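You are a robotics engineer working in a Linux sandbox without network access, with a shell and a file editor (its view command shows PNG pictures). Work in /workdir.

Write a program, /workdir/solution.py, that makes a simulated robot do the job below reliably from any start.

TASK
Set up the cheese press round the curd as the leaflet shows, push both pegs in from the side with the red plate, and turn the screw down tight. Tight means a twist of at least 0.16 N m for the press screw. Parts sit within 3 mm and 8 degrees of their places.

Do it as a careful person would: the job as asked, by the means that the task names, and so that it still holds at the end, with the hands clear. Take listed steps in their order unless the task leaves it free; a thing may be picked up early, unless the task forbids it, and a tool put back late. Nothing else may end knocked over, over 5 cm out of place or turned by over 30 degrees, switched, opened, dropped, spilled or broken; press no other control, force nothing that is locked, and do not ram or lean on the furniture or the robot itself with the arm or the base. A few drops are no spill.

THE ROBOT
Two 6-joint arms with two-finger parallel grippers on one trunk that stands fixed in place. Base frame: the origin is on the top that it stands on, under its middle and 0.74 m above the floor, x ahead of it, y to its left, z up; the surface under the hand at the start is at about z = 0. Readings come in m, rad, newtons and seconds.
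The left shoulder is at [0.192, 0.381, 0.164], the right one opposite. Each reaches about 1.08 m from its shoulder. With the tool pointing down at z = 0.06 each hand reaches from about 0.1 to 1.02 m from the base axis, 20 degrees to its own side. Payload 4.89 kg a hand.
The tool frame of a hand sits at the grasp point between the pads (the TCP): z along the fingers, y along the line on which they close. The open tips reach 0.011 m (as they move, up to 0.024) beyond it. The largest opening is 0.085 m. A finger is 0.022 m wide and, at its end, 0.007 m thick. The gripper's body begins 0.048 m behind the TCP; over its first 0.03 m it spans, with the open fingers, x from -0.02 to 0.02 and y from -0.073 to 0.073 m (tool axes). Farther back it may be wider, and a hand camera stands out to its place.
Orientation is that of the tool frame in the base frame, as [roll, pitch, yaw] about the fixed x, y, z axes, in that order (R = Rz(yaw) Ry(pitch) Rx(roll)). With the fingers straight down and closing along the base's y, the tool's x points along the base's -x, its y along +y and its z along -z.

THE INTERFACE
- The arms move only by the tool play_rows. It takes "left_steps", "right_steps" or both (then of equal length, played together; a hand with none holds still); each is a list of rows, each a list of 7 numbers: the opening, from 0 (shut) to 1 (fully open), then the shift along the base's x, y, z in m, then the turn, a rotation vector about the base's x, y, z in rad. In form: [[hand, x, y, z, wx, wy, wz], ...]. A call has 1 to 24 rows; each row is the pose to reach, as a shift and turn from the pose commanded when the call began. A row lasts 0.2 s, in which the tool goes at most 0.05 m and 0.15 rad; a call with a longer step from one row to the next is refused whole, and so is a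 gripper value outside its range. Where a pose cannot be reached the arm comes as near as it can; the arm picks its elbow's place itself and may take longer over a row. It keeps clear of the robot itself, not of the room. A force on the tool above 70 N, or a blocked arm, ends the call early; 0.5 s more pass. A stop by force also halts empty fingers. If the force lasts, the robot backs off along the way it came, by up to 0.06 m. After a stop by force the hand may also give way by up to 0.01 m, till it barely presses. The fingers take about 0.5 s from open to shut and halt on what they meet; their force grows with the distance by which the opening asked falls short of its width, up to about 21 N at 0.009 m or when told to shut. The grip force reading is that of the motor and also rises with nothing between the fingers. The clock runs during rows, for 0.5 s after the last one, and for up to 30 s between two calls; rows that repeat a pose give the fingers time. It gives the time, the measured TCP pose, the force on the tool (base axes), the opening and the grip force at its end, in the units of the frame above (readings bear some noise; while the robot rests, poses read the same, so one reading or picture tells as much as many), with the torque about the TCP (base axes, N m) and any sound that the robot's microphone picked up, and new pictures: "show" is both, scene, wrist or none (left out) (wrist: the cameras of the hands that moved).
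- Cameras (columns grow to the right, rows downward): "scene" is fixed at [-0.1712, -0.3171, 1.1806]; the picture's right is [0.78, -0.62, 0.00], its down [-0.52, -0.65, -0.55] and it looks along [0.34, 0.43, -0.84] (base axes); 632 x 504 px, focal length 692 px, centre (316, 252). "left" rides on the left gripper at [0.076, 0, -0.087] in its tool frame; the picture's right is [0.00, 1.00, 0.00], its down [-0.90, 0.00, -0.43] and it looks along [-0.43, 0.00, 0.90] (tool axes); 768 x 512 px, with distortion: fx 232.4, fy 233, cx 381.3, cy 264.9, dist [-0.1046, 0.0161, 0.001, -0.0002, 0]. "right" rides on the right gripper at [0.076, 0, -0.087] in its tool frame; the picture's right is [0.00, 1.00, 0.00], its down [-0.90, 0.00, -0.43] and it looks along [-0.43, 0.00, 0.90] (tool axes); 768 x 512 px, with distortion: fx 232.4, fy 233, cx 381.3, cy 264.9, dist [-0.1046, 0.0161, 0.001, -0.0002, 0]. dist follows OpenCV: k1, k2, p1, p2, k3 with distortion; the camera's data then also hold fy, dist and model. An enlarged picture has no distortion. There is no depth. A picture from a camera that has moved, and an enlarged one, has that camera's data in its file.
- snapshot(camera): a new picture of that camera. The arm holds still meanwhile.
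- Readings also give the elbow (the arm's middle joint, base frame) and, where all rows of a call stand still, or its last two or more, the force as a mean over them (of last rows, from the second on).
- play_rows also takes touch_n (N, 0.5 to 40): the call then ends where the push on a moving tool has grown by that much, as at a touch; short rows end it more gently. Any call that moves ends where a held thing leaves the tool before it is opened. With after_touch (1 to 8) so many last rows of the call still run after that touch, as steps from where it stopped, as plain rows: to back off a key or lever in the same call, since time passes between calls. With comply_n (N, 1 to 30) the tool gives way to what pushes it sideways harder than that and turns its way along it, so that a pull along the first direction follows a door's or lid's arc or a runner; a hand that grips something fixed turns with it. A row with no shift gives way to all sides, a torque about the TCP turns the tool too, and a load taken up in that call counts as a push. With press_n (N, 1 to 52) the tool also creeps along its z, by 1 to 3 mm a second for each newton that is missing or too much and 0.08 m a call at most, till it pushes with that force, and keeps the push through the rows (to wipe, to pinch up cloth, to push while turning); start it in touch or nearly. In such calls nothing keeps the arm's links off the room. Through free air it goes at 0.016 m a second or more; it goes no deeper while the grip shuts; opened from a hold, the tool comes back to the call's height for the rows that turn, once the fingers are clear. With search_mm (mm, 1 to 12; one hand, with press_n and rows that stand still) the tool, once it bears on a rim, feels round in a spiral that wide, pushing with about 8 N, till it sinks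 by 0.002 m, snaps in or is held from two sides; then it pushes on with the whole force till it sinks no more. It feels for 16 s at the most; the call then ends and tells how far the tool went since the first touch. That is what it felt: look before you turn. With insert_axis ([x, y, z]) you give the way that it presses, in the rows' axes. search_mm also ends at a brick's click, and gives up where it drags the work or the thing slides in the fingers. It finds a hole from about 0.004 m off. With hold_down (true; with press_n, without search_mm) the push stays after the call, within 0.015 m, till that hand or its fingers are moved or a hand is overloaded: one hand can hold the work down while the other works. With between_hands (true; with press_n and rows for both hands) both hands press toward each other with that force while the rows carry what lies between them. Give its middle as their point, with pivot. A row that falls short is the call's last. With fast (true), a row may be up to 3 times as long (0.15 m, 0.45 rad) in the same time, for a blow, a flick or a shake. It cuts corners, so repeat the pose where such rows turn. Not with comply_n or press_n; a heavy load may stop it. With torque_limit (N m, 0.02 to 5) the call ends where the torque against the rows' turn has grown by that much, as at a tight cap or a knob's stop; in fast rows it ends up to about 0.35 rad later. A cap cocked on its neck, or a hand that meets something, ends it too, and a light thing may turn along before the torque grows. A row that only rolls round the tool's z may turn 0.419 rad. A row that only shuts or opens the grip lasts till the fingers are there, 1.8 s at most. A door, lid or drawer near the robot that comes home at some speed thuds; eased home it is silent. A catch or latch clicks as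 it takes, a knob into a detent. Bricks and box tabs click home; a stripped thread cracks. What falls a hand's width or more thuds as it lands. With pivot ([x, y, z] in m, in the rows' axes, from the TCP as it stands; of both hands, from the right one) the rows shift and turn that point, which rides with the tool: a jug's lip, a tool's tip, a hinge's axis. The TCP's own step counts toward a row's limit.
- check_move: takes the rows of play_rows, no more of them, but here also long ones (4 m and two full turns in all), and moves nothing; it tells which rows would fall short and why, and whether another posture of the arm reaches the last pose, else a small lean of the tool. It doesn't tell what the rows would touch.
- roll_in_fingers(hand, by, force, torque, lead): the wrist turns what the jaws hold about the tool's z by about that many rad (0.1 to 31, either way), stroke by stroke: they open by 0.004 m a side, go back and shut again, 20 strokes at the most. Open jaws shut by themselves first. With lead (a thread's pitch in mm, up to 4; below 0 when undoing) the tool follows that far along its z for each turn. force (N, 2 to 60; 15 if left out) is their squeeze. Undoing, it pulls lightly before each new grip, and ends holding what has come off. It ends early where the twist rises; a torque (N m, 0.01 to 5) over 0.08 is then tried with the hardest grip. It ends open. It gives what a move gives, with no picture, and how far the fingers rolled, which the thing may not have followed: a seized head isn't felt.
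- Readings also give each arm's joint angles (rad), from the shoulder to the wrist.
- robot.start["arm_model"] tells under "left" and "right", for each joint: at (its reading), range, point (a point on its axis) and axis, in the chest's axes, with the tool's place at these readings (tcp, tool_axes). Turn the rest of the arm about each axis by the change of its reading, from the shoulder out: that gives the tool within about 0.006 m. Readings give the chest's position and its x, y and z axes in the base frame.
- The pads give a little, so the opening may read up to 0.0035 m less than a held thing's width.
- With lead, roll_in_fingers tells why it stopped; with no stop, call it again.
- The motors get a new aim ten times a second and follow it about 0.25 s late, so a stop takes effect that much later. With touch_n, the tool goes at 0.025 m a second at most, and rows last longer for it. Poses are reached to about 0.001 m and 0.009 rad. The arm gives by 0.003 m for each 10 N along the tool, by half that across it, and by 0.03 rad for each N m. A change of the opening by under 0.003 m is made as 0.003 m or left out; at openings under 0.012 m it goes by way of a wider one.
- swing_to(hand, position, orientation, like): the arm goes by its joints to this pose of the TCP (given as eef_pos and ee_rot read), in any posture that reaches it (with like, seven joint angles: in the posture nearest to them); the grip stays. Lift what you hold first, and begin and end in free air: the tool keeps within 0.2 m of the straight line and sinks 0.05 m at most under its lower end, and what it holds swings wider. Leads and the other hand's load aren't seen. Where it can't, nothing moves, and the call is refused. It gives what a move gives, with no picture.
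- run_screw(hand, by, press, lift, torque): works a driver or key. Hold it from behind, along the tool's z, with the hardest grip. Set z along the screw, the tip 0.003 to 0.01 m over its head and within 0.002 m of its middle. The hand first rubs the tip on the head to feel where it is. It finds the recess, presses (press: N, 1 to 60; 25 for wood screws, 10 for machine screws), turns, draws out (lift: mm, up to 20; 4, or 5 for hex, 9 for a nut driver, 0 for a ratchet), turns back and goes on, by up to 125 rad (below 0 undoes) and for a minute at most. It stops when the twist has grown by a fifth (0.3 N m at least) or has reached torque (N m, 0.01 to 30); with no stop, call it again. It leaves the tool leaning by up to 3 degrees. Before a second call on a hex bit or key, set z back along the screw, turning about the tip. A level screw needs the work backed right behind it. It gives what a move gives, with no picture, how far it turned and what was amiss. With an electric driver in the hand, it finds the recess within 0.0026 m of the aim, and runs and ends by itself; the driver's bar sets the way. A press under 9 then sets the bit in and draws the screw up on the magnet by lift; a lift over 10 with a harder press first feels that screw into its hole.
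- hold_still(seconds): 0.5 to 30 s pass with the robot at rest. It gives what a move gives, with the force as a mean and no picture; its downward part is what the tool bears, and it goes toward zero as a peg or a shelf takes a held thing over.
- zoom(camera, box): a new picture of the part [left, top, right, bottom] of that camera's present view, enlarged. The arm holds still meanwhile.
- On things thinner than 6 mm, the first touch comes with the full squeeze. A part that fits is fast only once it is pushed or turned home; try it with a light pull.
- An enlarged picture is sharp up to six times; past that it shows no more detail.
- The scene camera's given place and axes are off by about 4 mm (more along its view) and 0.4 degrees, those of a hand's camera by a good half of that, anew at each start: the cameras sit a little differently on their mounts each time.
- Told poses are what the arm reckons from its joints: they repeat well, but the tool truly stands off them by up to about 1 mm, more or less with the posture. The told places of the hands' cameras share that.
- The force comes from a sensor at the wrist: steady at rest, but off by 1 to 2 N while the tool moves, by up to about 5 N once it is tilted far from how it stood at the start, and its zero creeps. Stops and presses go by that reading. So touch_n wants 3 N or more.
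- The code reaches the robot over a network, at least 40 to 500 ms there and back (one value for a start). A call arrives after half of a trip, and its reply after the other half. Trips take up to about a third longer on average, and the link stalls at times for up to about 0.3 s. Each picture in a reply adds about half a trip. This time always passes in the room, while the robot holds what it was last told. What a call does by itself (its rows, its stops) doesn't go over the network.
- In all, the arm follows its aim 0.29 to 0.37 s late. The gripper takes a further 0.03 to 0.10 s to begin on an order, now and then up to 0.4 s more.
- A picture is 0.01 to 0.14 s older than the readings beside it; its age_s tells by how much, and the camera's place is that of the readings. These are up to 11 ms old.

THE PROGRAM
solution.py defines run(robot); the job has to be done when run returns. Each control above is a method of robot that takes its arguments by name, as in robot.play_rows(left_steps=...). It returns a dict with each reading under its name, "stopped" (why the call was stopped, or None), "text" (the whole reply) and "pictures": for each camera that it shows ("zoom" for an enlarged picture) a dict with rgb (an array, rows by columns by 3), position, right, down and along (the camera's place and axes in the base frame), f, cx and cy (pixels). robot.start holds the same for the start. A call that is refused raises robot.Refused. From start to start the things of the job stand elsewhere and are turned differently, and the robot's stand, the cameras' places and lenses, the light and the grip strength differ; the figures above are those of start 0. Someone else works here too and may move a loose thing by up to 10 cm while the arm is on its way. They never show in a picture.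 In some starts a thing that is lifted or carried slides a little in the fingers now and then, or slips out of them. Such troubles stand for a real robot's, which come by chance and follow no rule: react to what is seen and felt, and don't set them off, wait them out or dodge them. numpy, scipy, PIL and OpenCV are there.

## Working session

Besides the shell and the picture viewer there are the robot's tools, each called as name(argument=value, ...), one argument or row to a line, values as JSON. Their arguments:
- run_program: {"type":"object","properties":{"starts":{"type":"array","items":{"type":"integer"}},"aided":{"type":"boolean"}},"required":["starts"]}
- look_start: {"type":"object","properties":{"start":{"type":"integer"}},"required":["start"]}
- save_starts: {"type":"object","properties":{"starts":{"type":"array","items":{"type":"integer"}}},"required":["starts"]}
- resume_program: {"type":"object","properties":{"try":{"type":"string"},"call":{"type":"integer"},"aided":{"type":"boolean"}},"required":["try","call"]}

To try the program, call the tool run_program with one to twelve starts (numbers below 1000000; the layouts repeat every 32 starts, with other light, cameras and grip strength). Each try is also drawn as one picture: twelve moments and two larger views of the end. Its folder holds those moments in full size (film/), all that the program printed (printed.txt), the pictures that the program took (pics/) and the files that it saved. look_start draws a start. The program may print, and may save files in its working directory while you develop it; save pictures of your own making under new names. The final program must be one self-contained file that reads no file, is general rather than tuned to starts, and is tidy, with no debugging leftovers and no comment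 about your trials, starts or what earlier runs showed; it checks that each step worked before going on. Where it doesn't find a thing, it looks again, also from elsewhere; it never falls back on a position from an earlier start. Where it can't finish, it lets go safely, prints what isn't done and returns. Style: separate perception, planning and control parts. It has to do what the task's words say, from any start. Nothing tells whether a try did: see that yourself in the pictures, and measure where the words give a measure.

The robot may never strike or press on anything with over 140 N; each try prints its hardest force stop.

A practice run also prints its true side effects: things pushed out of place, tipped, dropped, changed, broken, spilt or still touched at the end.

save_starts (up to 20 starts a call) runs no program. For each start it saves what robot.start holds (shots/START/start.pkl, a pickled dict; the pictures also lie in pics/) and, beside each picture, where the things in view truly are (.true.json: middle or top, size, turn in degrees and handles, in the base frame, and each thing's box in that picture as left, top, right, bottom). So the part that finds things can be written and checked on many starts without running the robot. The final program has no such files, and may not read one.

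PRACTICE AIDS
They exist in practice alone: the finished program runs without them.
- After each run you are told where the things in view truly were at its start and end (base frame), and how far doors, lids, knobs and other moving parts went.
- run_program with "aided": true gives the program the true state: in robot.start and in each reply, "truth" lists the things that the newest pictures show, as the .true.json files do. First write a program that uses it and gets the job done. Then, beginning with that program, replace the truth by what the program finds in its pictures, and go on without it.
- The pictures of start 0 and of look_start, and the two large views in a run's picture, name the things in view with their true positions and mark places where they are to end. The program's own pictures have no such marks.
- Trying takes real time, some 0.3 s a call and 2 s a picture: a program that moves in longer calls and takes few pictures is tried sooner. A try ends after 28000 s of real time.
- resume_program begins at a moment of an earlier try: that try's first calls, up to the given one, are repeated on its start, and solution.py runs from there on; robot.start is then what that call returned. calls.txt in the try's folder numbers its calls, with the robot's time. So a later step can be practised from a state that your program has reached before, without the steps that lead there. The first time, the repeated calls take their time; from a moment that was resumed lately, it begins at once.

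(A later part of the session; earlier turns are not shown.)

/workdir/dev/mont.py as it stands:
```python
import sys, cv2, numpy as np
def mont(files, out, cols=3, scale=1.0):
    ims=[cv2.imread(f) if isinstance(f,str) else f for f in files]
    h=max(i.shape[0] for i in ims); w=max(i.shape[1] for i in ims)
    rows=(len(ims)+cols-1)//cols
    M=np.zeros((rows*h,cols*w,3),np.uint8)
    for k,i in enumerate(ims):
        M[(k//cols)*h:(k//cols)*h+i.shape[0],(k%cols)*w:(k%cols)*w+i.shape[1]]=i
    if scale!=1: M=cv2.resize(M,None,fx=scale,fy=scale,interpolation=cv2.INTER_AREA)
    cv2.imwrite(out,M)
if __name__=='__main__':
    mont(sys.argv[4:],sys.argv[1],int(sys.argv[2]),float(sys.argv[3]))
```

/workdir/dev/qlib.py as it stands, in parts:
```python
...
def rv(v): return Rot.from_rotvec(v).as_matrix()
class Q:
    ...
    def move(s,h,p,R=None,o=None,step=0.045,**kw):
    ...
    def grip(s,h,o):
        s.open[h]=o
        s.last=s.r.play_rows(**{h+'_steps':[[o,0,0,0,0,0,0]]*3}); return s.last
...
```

View /workdir/viz/a.png

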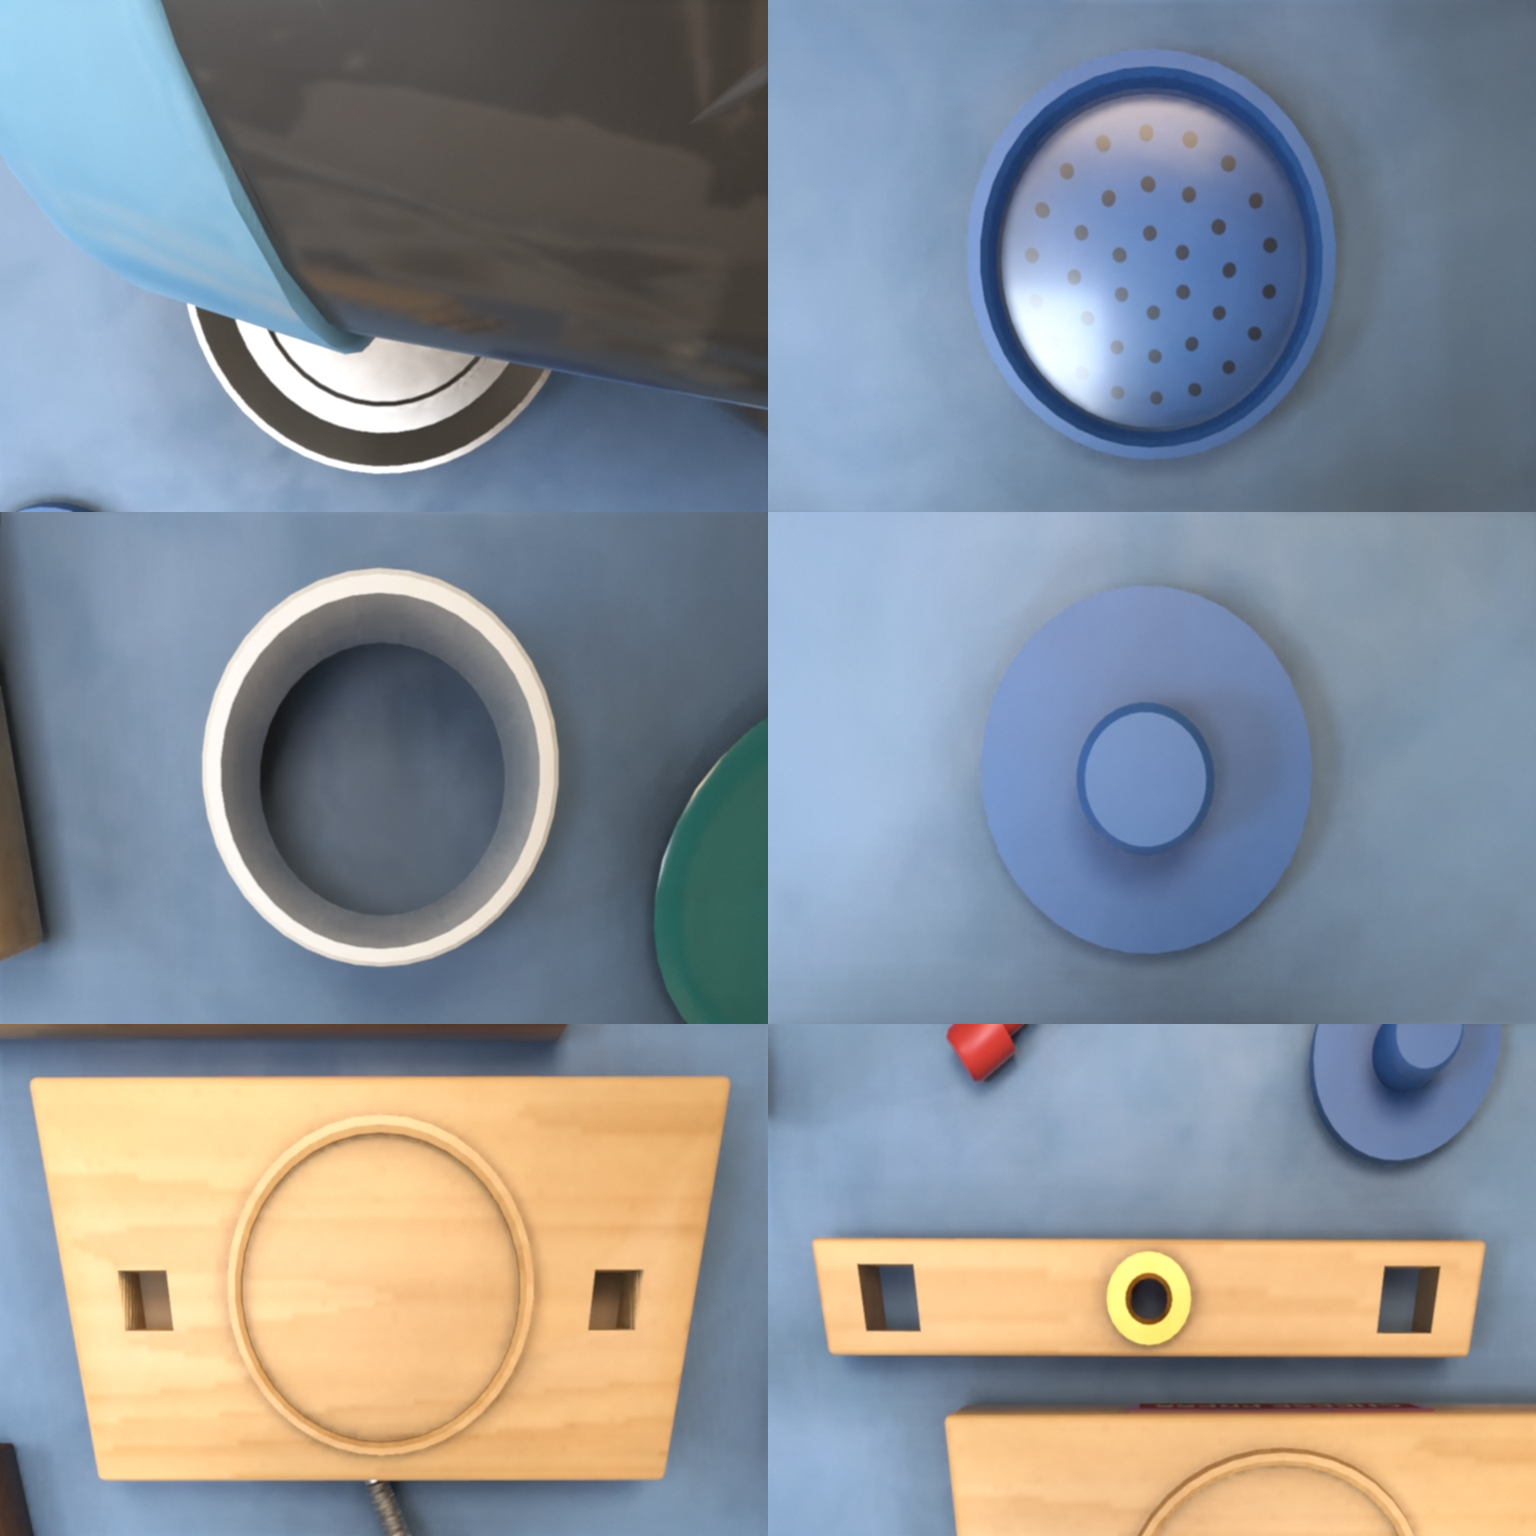

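View /workdir/viz/b.png

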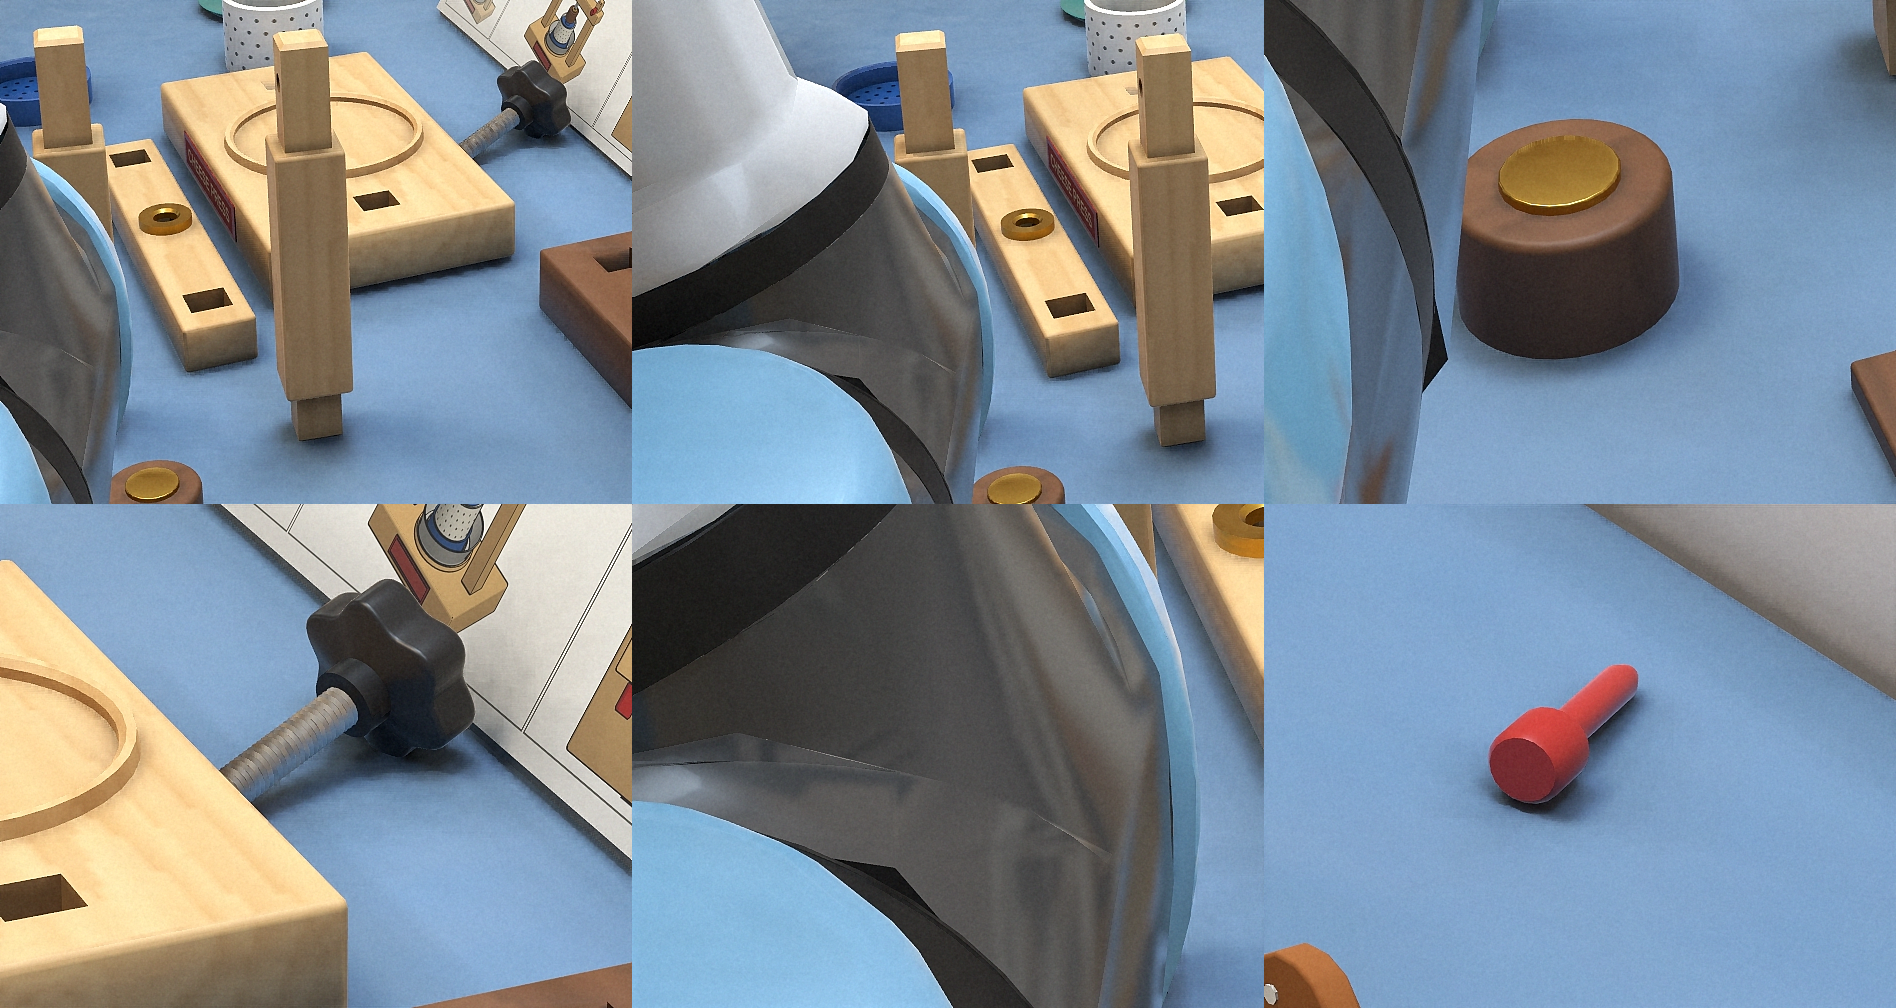

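View /workdir/viz/c.png

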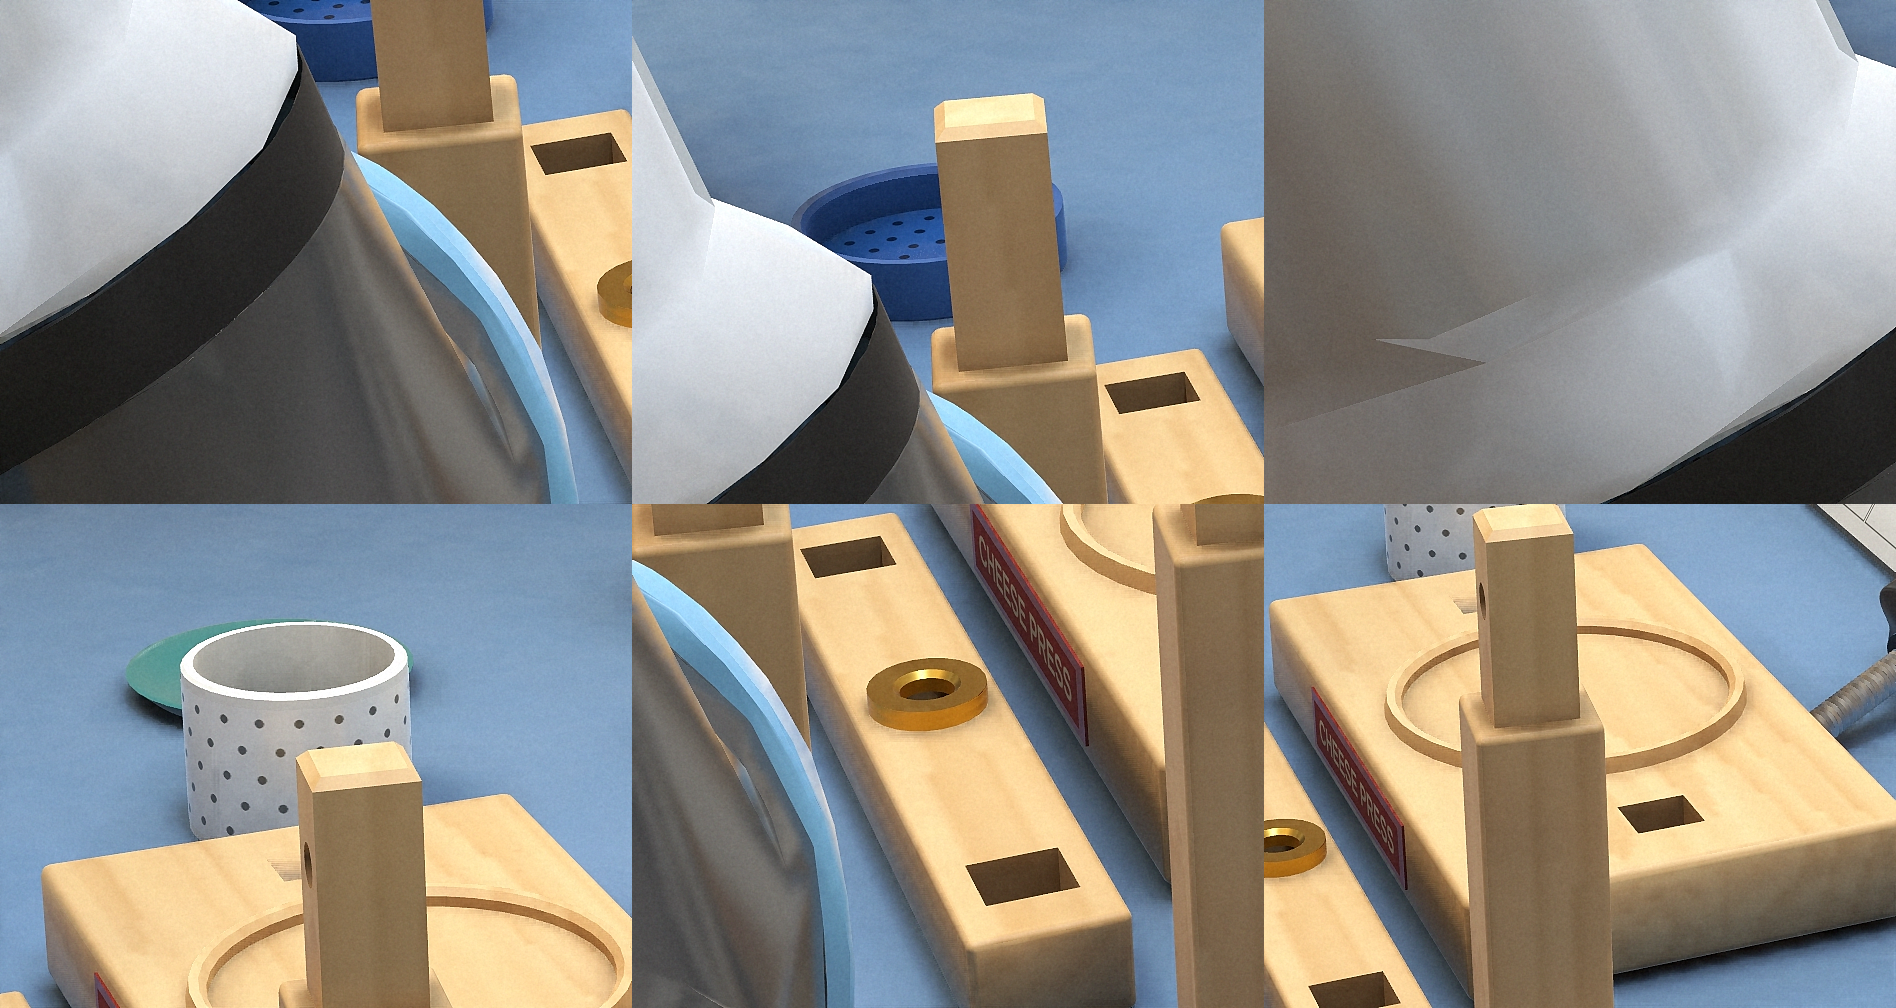

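```bash
cd /workdir; mkdir -p src; cat > src/10_geometry.py <<'EOF'
# ======================================================================================
# Geometry: poses are 4 x 4 matrices, lengths are metres
# ======================================================================================

MM = 0.001
X, Y, Z = np.eye(3)


def unit(v):
    v = np.asarray(v, float)
    return v / np.maximum(np.linalg.norm(v, axis=-1, keepdims=True), 1e-12)


def pose(rotation=None, position=(0.0, 0.0, 0.0)):
    T = np.eye(4)
    if rotation is not None:
        T[:3, :3] = rotation
    T[:3, 3] = position
    return T


def shift(*v):
    return pose(position=v[0] if len(v) == 1 else v)


def turn(axis, angle=1.0):
    return pose(cv2.Rodrigues(np.asarray(axis, float) * angle)[0])


def turn_about(point, rotvec):
    return shift(point) @ turn(rotvec) @ shift(-np.asarray(point))


def frame(origin, z, x):
    """The pose with this origin and z axis whose x axis lies as near to x as it can."""
    z = unit(z)
    y = np.cross(z, x)
    y = unit(y if np.linalg.norm(y) > 1e-6 else np.cross(z, np.roll(z, 1) + 0.1 * X))
    return pose(np.column_stack([np.cross(y, z), y, z]), origin)


def inverse(T):
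    return pose(T[:3, :3].T, -T[:3, :3].T @ T[:3, 3])


def apply(T, points):
    return np.asarray(points) @ T[:3, :3].T + T[:3, 3]


def rotvec_between(A, B):
    """The turn, in base axes, that takes the orientation of A to that of B."""
    return Rotation.from_matrix(B[:3, :3] @ A[:3, :3].T).as_rotvec()


def angle_between(a, b):
    return float(np.arctan2(np.linalg.norm(np.cross(a, b)), np.dot(a, b)))


def swing(a, b):
    """The shortest turn that takes direction a to direction b, as a rotation vector."""
    return unit(np.cross(a, b)) * angle_between(a, b)


def distance(A, B):
    return float(np.linalg.norm(A[:3, 3] - B[:3, 3]))


def blend(A, B, t):
    T = turn(rotvec_between(A, B), t) @ A
    T[:3, 3] = A[:3, 3] + t * (B[:3, 3] - A[:3, 3])
    return T


def line(A, B, step=0.01, angle_step=0.05):
    """Poses along the straight way from A (left out) to B."""
    n = max(1, int(np.ceil(max(distance(A, B) / step, np.linalg.norm(rotvec_between(A, B)) / angle_step))))
    return [blend(A, B, k / n) for k in range(1, n + 1)]


def wrap(angle):
    return (angle + np.pi) % (2 * np.pi) - np.pi
EOF
cat > src/00_head.py <<'EOF'
"""Assemble the cheese press round the curd, peg the beam and turn the screw down tight."""

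import itertools
from collections import namedtuple

import cv2
import numpy as np
from scipy import ndimage
from scipy.spatial import cKDTree
from scipy.spatial.transform import Rotation
EOF
cat > dev/kin_test.py <<'EOF'
import pickle,numpy as np
for s in (0,1,5,13):
    st=pickle.load(open(f'/workdir/shots/{s}/start.pkl','rb'))
    for h in ('left','right'):
        m=st['arm_model'][h]; P=np.array(m['point']); A=np.array(m['axis'])
        sg=1 if h=='right' else -1
        n=A[1]*sg
        print(h,'off',np.round([(P[i]-P[0])@n for i in (1,3,4,5)],4),'L',np.round([np.linalg.norm(np.cross(P[3]-P[1],n)),np.linalg.norm(np.cross(P[4]-P[3],n)),abs((P[6]-P[5])@A[5]),abs((np.array(m['tcp'])-P[5])@A[6])],4), np.round(np.array(m['tcp'])+st['chest position']-st[h+'_eef_pos'],4))
    for c in ('left','right'):
        p=st['pictures'][c]
        from scipy.spatial.transform import Rotation as Ro
        R=Ro.from_euler('xyz',st[c+'_ee_rot']).as_matrix()
        print('   ',np.round(R.T@(p['position']-st[c+'_eef_pos']),4),np.round(R.T@p['along'],4),p['f'],p['fy'],p['cx'],p['cy'],p['dist'],p['rgb'].shape)
print(st['arm_model']['left']['range'], st.keys())
EOF
python3 dev/kin_test.py
python3 - <<'EOF'
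import pickle,numpy as np
from scipy.spatial.transform import Rotation as Ro
for s in range(20):
    st=pickle.load(open(f'/workdir/shots/{s}/start.pkl','rb'))
    c='left';p=st['pictures'][c]; R=Ro.from_euler('xyz',st[c+'_ee_rot']).as_matrix()
    print(s,np.round(R.T@(p['position']-st[c+'_eef_pos']),4),np.round(R.T@p['along'],3),p['f'],p['cx'],p['cy'],p['dist'][:2],p['rgb'].shape,st['pictures']['right']['f'],st['pictures']['scene']['f'],st['pictures']['scene'].get('dist'))
EOF
```

```text
left off [0.138 0.007 0.007 0.134] L [0.425  0.3921 0.1    0.242 ] [-0.0005  0.0001  0.0001]
right off [0.138 0.007 0.007 0.134] L [0.4251 0.392  0.1    0.2421] [-0.0003  0.      0.0002]
    [ 0.0771 -0.0005 -0.0862] [-4.307e-01  4.000e-04  9.025e-01] 232.4 233.0 381.3 264.9 [-0.1046  0.0161  0.001  -0.0002  0.    ] (512, 768, 3)
    [ 0.0769  0.0005 -0.0876] [-4.305e-01  2.000e-04  9.026e-01] 232.4 233.0 381.3 264.9 [-0.1046  0.0161  0.001  -0.0002  0.    ] (512, 768, 3)
left off [0.138  0.007  0.007  0.1341] L [0.425 0.392 0.1   0.242] [-0.0002  0.     -0.0001]
right off [0.138 0.007 0.007 0.134] L [0.4251 0.392  0.1    0.2421] [ 0.0001  0.0002 -0.0001]
    [ 0.0764 -0.0016 -0.0861] [-0.4298  0.002   0.903 ] 232.4 233.0 381.3 264.9 [-0.1046  0.0161  0.001  -0.0002  0.    ] (512, 768, 3)
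    [ 0.077  -0.0005 -0.0877] [-0.431   0.0012  0.9024] 232.4 233.0 381.3 264.9 [-0.1046  0.0161  0.001  -0.0002  0.    ] (512, 768, 3)
left off [0.138  0.007  0.0071 0.134 ] L [0.425 0.392 0.1   0.242] [0.0002 0.     0.    ]
right off [0.138 0.007 0.007 0.134] L [0.425  0.3919 0.0999 0.242 ] [0.0004 0.     0.    ]
    [ 0.0754 -0.0014 -0.0865] [-0.4301 -0.001   0.9028] 232.4 233.0 381.3 264.9 [-0.1046  0.0161  0.001  -0.0002  0.    ] (512, 768, 3)
    [ 0.0764 -0.0014 -0.0877] [-4.304e-01 -3.000e-04  9.026e-01] 232.4 233.0 381.3 264.9 [-0.1046  0.0161  0.001  -0.0002  0.    ] (512, 768, 3)
left off [0.138 0.007 0.007 0.134] L [0.425  0.392  0.1    0.2421] [0.     0.0001 0.0002]
right off [0.138 0.007 0.007 0.134] L [0.425  0.3921 0.1    0.242 ] [0.0002 0.0005 0.0003]
    [ 0.0743 -0.0015 -0.0864] [-0.4298 -0.0017  0.9029] 232.4 233.0 381.3 264.9 [-0.1046  0.0161  0.001  -0.0002  0.    ] (512, 768, 3)
    [ 0.0752 -0.0013 -0.0878] [-0.4308 -0.0018  0.9025] 232.4 233.0 381.3 264.9 [-0.1046  0.0161  0.001  -0.0002  0.    ] (512, 768, 3)
[[-2.96706, 2.96706], [-1.65806, 1.95477], [0.0, 0.0], [0.03491, 2.86234], [-1.15192, 4.76475], [-2.96706, 2.96706], [-3.05433, 3.05433]] dict_keys(['stopped', 'text', 'clock', 'left_eef_pos', 'left_ee_rot', 'left_force', 'left_moment', 'left_finger_gap', 'left_grasp_force', 'left_joint angles', 'left_elbow', 'right_eef_pos', 'right_ee_rot', 'right_force', 'right_moment', 'right_finger_gap', 'right_grasp_force', 'right_joint angles', 'right_elbow', 'chest position', 'chest axes', 'pictures', 'arm_model'])
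0 [ 0.0771 -0.0005 -0.0862] [-0.431  0.     0.902] 232.4 381.3 264.9 [-0.1046  0.0161] (512, 768, 3) 232.4 692.4 None
1 [ 0.0764 -0.0016 -0.0861] [-0.43   0.002  0.903] 232.4 381.3 264.9 [-0.1046  0.0161] (512, 768, 3) 232.4 482.8 None
2 [ 0.0763  0.0016 -0.0865] [-0.43   0.001  0.903] 232.4 381.3 264.9 [-0.1046  0.0161] (512, 768, 3) 232.4 492.9 None
3 [ 0.0756 -0.0009 -0.0864] [-0.43   0.     0.903] 232.4 381.3 264.9 [-0.1046  0.0161] (512, 768, 3) 232.4 692.4 None
4 [ 0.0765  0.0006 -0.0864] [-0.431 -0.001  0.902] 232.4 381.3 264.9 [-0.1046  0.0161] (512, 768, 3) 232.4 607.5 None
5 [ 0.0754 -0.0014 -0.0865] [-0.43  -0.001  0.903] 232.4 381.3 264.9 [-0.1046  0.0161] (512, 768, 3) 232.4 406.3 None
6 [ 0.0744  0.0009 -0.0861] [-0.429  0.     0.903] 232.4 381.3 264.9 [-0.1046  0.0161] (512, 768, 3) 232.4 486.4 None
7 [ 0.0771 -0.0004 -0.0863] [-0.431 -0.     0.903] 232.4 381.3 264.9 [-0.1046  0.0161] (512, 768, 3) 232.4 524.4 None
8 [ 0.0768 -0.0007 -0.0867] [-0.432 -0.001  0.902] 232.4 381.3 264.9 [-0.1046  0.0161] (512, 768, 3) 232.4 502.1 None
9 [ 0.076   0.0017 -0.0861] [-0.429 -0.002  0.903] 232.4 381.3 264.9 [-0.1046  0.0161] (512, 768, 3) 232.4 316.7 None
10 [ 0.0769  0.0009 -0.0865] [-0.431 -0.001  0.902] 232.4 381.3 264.9 [-0.1046  0.0161] (512, 768, 3) 232.4 305.9 None
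11 [ 0.0759  0.0012 -0.0864] [-0.43   0.001  0.903] 232.4 381.3 264.9 [-0.1046  0.0161] (512, 768, 3) 232.4 463.2 None
12 [ 0.0746  0.0002 -0.0866] [-0.43  -0.     0.903] 232.4 381.3 264.9 [-0.1046  0.0161] (512, 768, 3) 232.4 471.5 None
13 [ 0.0743 -0.0015 -0.0864] [-0.43  -0.002  0.903] 232.4 381.3 264.9 [-0.1046  0.0161] (512, 768, 3) 232.4 668.9 None
14 [ 0.0747 -0.0011 -0.0861] [-0.431  0.     0.902] 232.4 381.3 264.9 [-0.1046  0.0161] (512, 768, 3) 232.4 625.4 None
15 [ 0.0748  0.0011 -0.0861] [-0.429 -0.001  0.903] 232.4 381.3 264.9 [-0.1046  0.0161] (512, 768, 3) 232.4 621.9 None
16 [ 0.0772  0.     -0.0861] [-0.429  0.     0.903] 232.4 381.3 264.9 [-0.1046  0.0161] (512, 768, 3) 232.4 692.4 None
17 [ 0.077  -0.0006 -0.0863] [-0.43   0.002  0.903] 232.4 381.3 264.9 [-0.1046  0.0161] (512, 768, 3) 232.4 603.8 None
18 [ 0.0745 -0.0007 -0.0864] [-0.43  -0.001  0.903] 232.4 381.3 264.9 [-0.1046  0.0161] (512, 768, 3) 232.4 566.4 None
19 [ 0.0769  0.0003 -0.0862] [-0.43   0.     0.903] 232.4 381.3 264.9 [-0.1046  0.0161] (512, 768, 3) 232.4 552.0 None
```

```bash
cd /workdir; cat > solution.py <<'EOF'
import sys,os,time
sys.path.insert(0,'/workdir/dev')
from qlib import *
def run(robot):
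    q=Q(robot); h='left'
    q.move('right',[0.45,-0.5,0.32])
    p0,R0=q.pose(h)
    cmd=p0.copy(); Rc=R0.copy()
    def go(d,w=(0,0,0),n=1,rep=0):
        nonlocal cmd,Rc
        d=np.array(d,float); w=np.array(w,float)
        rows=[[1,*(d*k/n),*(w*k/n)] for k in range(1,n+1)]
        rows+=[rows[-1]]*rep
        q.last=robot.play_rows(left_steps=[[float(x) for x in r] for r in rows])
        cmd+=d; Rc=rv(w)@Rc
        p,R=q.pose(h)
        print(np.round(d*1000,1),np.round(w*1000,1),'err',np.round((p-cmd)*1000,1),np.round(Rot.from_matrix(R@Rc.T).as_rotvec()*1000,1),q.last['clock'])
    go(np.array([0.35,0.1,0.27])-p0,n=10)
    go([0,0,0]); go([0,0,0],rep=5)
    for k in range(6): go([0.0004,0,0])
    for k in range(6): go([-0.0004,0,0])
    for k in range(4): go([0,0.001,0])
    for k in range(4): go([0,-0.001,0])
    for k in range(5): go([0,0,0],[0.003,0,0])
    for k in range(5): go([0,0,0],[-0.003,0,0])
    for k in range(4): go([0,0,-0.01],n=2)
    for k in range(4): go([0,0,0.01],n=2)
    for k in range(2):
        go([0.04,0,0],n=2); go([-0.04,0,0],n=2);go([0,0.04,0],n=2); go([0,-0.04,0],n=2)
    go([0,0,-0.04],n=20); go([0,0,0.04],n=20)
    print(q.last['text'])
    for o in (0.8,0.66,0.65,0.64,0.62,0.3,0.1,0):
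        r=q.grip(h,o); print(o,r['left_finger_gap'],r['left_grasp_force'],r['left_eef_pos'],r['clock'])
    r=robot.snapshot(camera='left'); print(r.keys(), r['text'])
    print(robot.check_move(left_steps=[[1,0,0,0.1,0,0,0],[1,0.9,0,0.1,0,0,0],[1,-0.35,-0.1,-0.15,0,0,0]]))
    print(robot.hold_still(seconds=0.5))
EOF
```

```text
(no output)
```

run_program(
  starts=[2],
)

```text
start 2: the program ran to its end; ended at 77 s after 63 calls; force stops 0; side effects: none; picture: runs/004_start2/film.png
truly, at the start (base frame, m): cheese press base middle [0.349, 0.012, 0.021], turned 91.0 degrees; press post middle [0.181, -0.185, 0.096], turned 175.0 degrees; locking peg middle [0.316, -0.348, 0.006], turned -2.0 degrees; press post middle [0.592, -0.237, 0.096], turned 13.0 degrees; locking peg middle [0.252, -0.197, 0.006], turned 58.0 degrees; whey dish middle [0.144, 0.274, 0.012], turned 128.0 degrees; drainer middle [0.318, 0.472, 0.009], turned -74.0 degrees; round curd middle [0.273, 0.362, 0.018], turned 87.0 degrees; mould hoop middle [0.432, 0.228, 0.026], turned 36.0 degrees; follower middle [0.355, -0.174, 0.017], turned -59.0 degrees; pressure block middle [0.247, -0.261, 0.013], turned 96.0 degrees; cross beam middle [0.181, 0.024, 0.015], turned -100.0 degrees; press screw middle [0.406, -0.338, 0.016], turned -146.0 degrees; leaflet middle [0.61, 0.028, 0.133], turned -89.0 degrees; gingerbread man middle [0.46, -0.445, 0.045], turned -90.0 degrees; post holder middle [0.445, -0.24, 0.017], turned -90.0 degrees
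truly, at the end (base frame, m): cheese press base middle [0.349, 0.012, 0.021], turned 91.0 degrees; press post middle [0.181, -0.185, 0.096], turned 175.0 degrees; locking peg middle [0.316, -0.348, 0.006], turned -2.0 degrees; press post middle [0.592, -0.237, 0.096], turned 13.0 degrees; locking peg middle [0.252, -0.197, 0.006], turned 58.0 degrees; whey dish middle [0.144, 0.274, 0.012], turned 128.0 degrees; drainer middle [0.318, 0.472, 0.009], turned -74.0 degrees; round curd middle [0.273, 0.362, 0.018], turned 87.0 degrees; mould hoop middle [0.432, 0.228, 0.026], turned 36.0 degrees; follower middle [0.355, -0.174, 0.017], turned -59.0 degrees; pressure block middle [0.247, -0.261, 0.013], turned 96.0 degrees; cross beam middle [0.181, 0.024, 0.015], turned -100.0 degrees; press screw middle [0.406, -0.338, 0.016], turned -146.0 degrees; door gable middle [0.475, -0.575, 0.059], turned -90.0 degrees; gingerbread man middle [0.46, -0.445, 0.045], turned -90.0 degrees; yellow lollipop middle [0.355, -0.457, 0.037], turned -90.0 degrees
.0, 1.0, 0.0], [0.0, 0.0, 1.0]]
0.8 0.0683 0.1 [0.3499, 0.1003, 0.2703] 66.0
0.66 0.0564 0.0 [0.3499, 0.1003, 0.2702] 67.5
0.65 0.0564 0.0 [0.3499, 0.1003, 0.2702] 68.9
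0.64 0.0564 0.0 [0.3499, 0.1003, 0.2702] 70.2
0.62 0.0532 0.0 [0.3499, 0.1003, 0.2702] 71.6
0.3 0.0251 0.1 [0.3499, 0.1003, 0.2702] 73.2
0.1 0.0084 0.2 [0.3499, 0.1003, 0.2702] 74.7
0 0.0 17.4 [0.3499, 0.1003, 0.2701] 76.1
dict_keys(['stopped', 'text', 'taken', 'pictures']) taken
{'stopped': None, 'text': 'left hand would fall short: row 2, 3 (row 2: joint 3 at its end (1 is at the shoulder); short by 0.461 m and 0.0 rad; no clear posture reaches the last pose from here)', 'left hand would fall short': 'row 2, 3 (row 2: joint 3 at its end (1 is at the shoulder); short by 0.461 m and 0.0 rad; no clear posture reaches the last pose from here)', 'pictures': {}}
{'stopped': None, 'text': 'clock: 77.3\nleft_eef_pos: [0.3499, 0.1003, 0.2701]\nleft_ee_rot: [-3.14, 0.002, 3.141]\nleft_force: [0.3, 0.5, -0.8]\nleft_mean force: [0.25, 0.47, -0.54]\nleft_moment: [-0.06, 0.04, -0.02]\nleft_finger_gap: 0.0\nleft_grasp_force: 17.9\nleft_joint angles: [0.518, -0.18, 0.0, 1.93, 1.752, 1.571, 0.518]\nleft_elbow: [-0.0091, 0.4519, 0.5819]\nright_eef_pos: [0.4496, -0.4999, 0.32]\nright_ee_rot: [3.141, 0.0, 3.141]\nright_force: [0.3, -0.1, 0.0]\nright_mean force: [0.22, 0.03, -0.11]\nright_moment: [0.02, 0.06, 0.01]\nright_finger_gap: 0.0853\nright_grasp_force: 0.1\nright_joint angles: [-0.546, -0.279, 0.0, 1.878, 1.599, 1.571, -0.545]\nright_elbow: [-0.0369, -0.353, 0.5719]\nchest position: [0.0001, -0.0, 0.164]\nchest axes: [[1.0, 0.0, 0.0], [0.0, 1.0, 0.0], [0.0, 0.0, 1.0]]', 'clock': 77.3, 'left_eef_pos': [0.3499, 0.1003, 0.2701], 'left_ee_rot': [-3.14, 0.002, 3.141], 'left_force': [0.3, 0.5, -0.8], 'left_mean force': [0.25, 0.47, -0.54], 'left_moment': [-0.06, 0.04, -0.02], 'left_finger_gap': 0.0, 'left_grasp_force': 17.9, 'left_joint angles': [0.518, -0.18, 0.0, 1.93, 1.752, 1.571, 0.518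], 'left_elbow': [-0.0091, 0.4519, 0.5819], 'right_eef_pos': [0.4496, -0.4999, 0.32], 'right_ee_rot': [3.141, 0.0, 3.141], 'right_force': [0.3, -0.1, 0.0], 'right_mean force': [0.22, 0.03, -0.11], 'right_moment': [0.02, 0.06, 0.01], 'right_finger_gap': 0.0853, 'right_grasp_force': 0.1, 'right_joint angles': [-0.546, -0.279, 0.0, 1.878, 1.599, 1.571, -0.545], 'right_elbow': [-0.0369, -0.353, 0.5719], 'chest position': [0.0001, -0.0, 0.164], 'chest axes': [[1.0, 0.0, 0.0], [0.0, 1.0, 0.0], [0.0, 0.0, 1.0]], 'pictures': {}}
```

```bash
cd /workdir; head -56 runs/004_start2/printed.txt | cut -c1-140 | tr -s ' '
```

```text
[-182.4 -77.4 -41.4] [0. 0. 0.] err [0.1 0.4 0.2] [0. 0. 0.] 4.5
[0. 0. 0.] [0. 0. 0.] err [0.1 0.4 0.3] [-1. -0. -0.] 5.5
[0. 0. 0.] [0. 0. 0.] err [0.1 0.4 0.3] [-1. -0. -0.] 7.5
[0.4 0. 0. ] [0. 0. 0.] err [-0.3 0.4 0.3] [-1. -0. -0.] 8.4
[0.4 0. 0. ] [0. 0. 0.] err [-0.7 0.4 0.3] [-1. -0. -0.] 9.4
[0.4 0. 0. ] [0. 0. 0.] err [-0.2 0.7 0.2] [-1. -0. -0.] 10.3
[0.4 0. 0. ] [0. 0. 0.] err [ 0. -0.2 0.4] [0. 0. 0.] 11.4
[0.4 0. 0. ] [0. 0. 0.] err [-0.4 -0.3 0.3] [-1. -0. -0.] 12.3
[0.4 0. 0. ] [0. 0. 0.] err [0.2 0.2 0.3] [-1. -0. -0.] 13.3
[-0.4 0. 0. ] [0. 0. 0.] err [0.6 0.2 0.3] [-1. -0. -0.] 14.2
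[-0.4 0. 0. ] [0. 0. 0.] err [ 0. -0.5 -0.1] [0. 0. 0.] 15.2
[-0.4 0. 0. ] [0. 0. 0.] err [0. 0.4 0.1] [-1. -0. -0.] 16.2
[-0.4 0. 0. ] [0. 0. 0.] err [0.5 0.1 0.1] [-1. -0. -0.] 17.1
[-0.4 0. 0. ] [0. 0. 0.] err [-0.2 -0.2 0. ] [0. 0. 0.] 18.1
[-0.4 0. 0. ] [0. 0. 0.] err [ 0.2 -0.2 0.1] [-1. -0. -0.] 19.0
[0. 1. 0.] [0. 0. 0.] err [ 0. -0.3 0. ] [-1. -0. -0.] 20.0
[0. 1. 0.] [0. 0. 0.] err [0.3 0.1 0.1] [-1. -0. -0.] 21.0
[0. 1. 0.] [0. 0. 0.] err [ 0.1 -0.3 -0.1] [-1. -0. -0.] 21.9
[0. 1. 0.] [0. 0. 0.] err [ 0.3 0.5 -0.2] [-1. -0. -0.] 22.9
[ 0. -1. 0.] [0. 0. 0.] err [-0.2 -0. -0.2] [0. 0. 0.] 23.9
[ 0. -1. 0.] [0. 0. 0.] err [ 0.4 0.1 -0.2] [0. 0. 0.] 24.8
[ 0. -1. 0.] [0. 0. 0.] err [-0.2 -0.4 0. ] [0. 0. 0.] 25.8
[ 0. -1. 0.] [0. 0. 0.] err [0.2 0.2 0. ] [0. 0. 0.] 26.7
[0. 0. 0.] [3. 0. 0.] err [ 0.2 0.2 -0.1] [-4. -0. -0.] 27.7
[0. 0. 0.] [3. 0. 0.] err [ 0.2 0.2 -0.1] [-7. -0. -0.] 28.6
[0. 0. 0.] [3. 0. 0.] err [ 0.3 0.2 -0.1] [-1.8 4. 0. ] 29.6
[0. 0. 0.] [3. 0. 0.] err [ 0.2 0.2 -0.2] [-0.8 -3. -1.2] 30.6
[0. 0. 0.] [3. 0. 0.] err [ 0.2 0.1 -0.1] [-3.8 -3. -1.2] 31.5
[0. 0. 0.] [-3. 0. 0.] err [ 0.2 0.1 -0.1] [-0.8 -3. -1.2] 32.5
[0. 0. 0.] [-3. 0. 0.] err [ 0.2 0.1 -0.1] [ 2.2 -3. -1.2] 33.5
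[0. 0. 0.] [-3. 0. 0.] err [ 0.2 0.1 -0.1] [1.2 4. 0. ] 34.4
[0. 0. 0.] [-3. 0. 0.] err [ 0.2 0.2 -0.3] [-4. 2. 0.] 35.4
[0. 0. 0.] [-3. 0. 0.] err [ 0.3 0.2 -0.1] [-1. -0. -0.] 36.3
[ 0. 0. -10.] [0. 0. 0.] err [0.5 0. 0.3] [-1. -0. -0.] 37.5
[ 0. 0. -10.] [0. 0. 0.] err [0.2 0.3 0.2] [-1. -0. -0.] 38.7
[ 0. 0. -10.] [0. 0. 0.] err [0.2 0.3 0. ] [-1. -0. -0.] 39.8
[ 0. 0. -10.] [0. 0. 0.] err [ 0.4 -0.1 0.1] [-1. -0. -0.] 41.0
[ 0. 0. 10.] [0. 0. 0.] err [-0.1 0.1 -0.1] [-1. -0. -0.] 42.1
[ 0. 0. 10.] [0. 0. 0.] err [ 0.1 0.3 -0.2] [-1. -0. -0.] 43.3
[ 0. 0. 10.] [0. 0. 0.] err [-0.1 0.3 0. ] [-1. -0. -0.] 44.5
[ 0. 0. 10.] [0. 0. 0.] err [-0.2 0.4 -0.1] [-1. -0. -0.] 45.6
[40. 0. 0.] [0. 0. 0.] err [0. 0. 0.3] [-1. 2. -0.] 46.8
[-40. 0. 0.] [0. 0. 0.] err [ 0.4 0.8 -0.1] [-1. -1. -1.] 47.9
[ 0. 40. 0.] [0. 0. 0.] err [ 0. 0.5 -0.2] [-3. -0. -1.] 49.1
[ 0. -40. 0.] [0. 0. 0.] err [-0.2 0.6 -0.1] [ 1.2 0. -1. ] 50.3
[40. 0. 0.] [0. 0. 0.] err [-0.3 0.1 0.3] [-1. 2. -0.] 51.4
[-40. 0. 0.] [0. 0. 0.] err [0.2 0. 0. ] [-1. -1. -1.2] 52.6
[ 0. 40. 0.] [0. 0. 0.] err [ 0.2 -0.2 0.3] [-3. 0. -1.2] 53.8
[ 0. -40. 0.] [0. 0. 0.] err [0. 0.9 0.3] [ 0.2 0. -1.2] 54.9
[ 0. 0. -40.] [0. 0. 0.] err [0.2 0.5 0.4] [-1. -0. -1.2] 59.7
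[ 0. 0. 40.] [0. 0. 0.] err [-0.1 0.3 0.3] [-1. -0. -1.2] 64.4
clock: 64.4
left_eef_pos: [0.3499, 0.1003, 0.2703]
left_ee_rot: [-3.14, 0.002, 3.141]
left_force: [0.2, 0.3, -0.2]
left_moment: [-0.04, 0.03, -0.02]
```

```bash
cd /workdir; python3 - <<'EOF'
import cv2,sys,numpy as np
sys.path.insert(0,'dev')
from mont import mont
ims=[]
for s in (0,1,2,3,4,5):
    for c in ('left','right'):
        im=cv2.imread(f'shots/{s}/pics/000_{c}.png')[280:400,220:540]
        im=cv2.resize(im,None,fx=2,fy=2)
        for x in (296,464): cv2.line(im,((x-220)*2,0),((x-220)*2,60),(0,0,255),1)
        cv2.line(im,(0,42),(640,42),(0,0,255),1)
        ims.append(im)
mont(ims,'viz/a.png',2)
EOF
```

```text
(no output)
```

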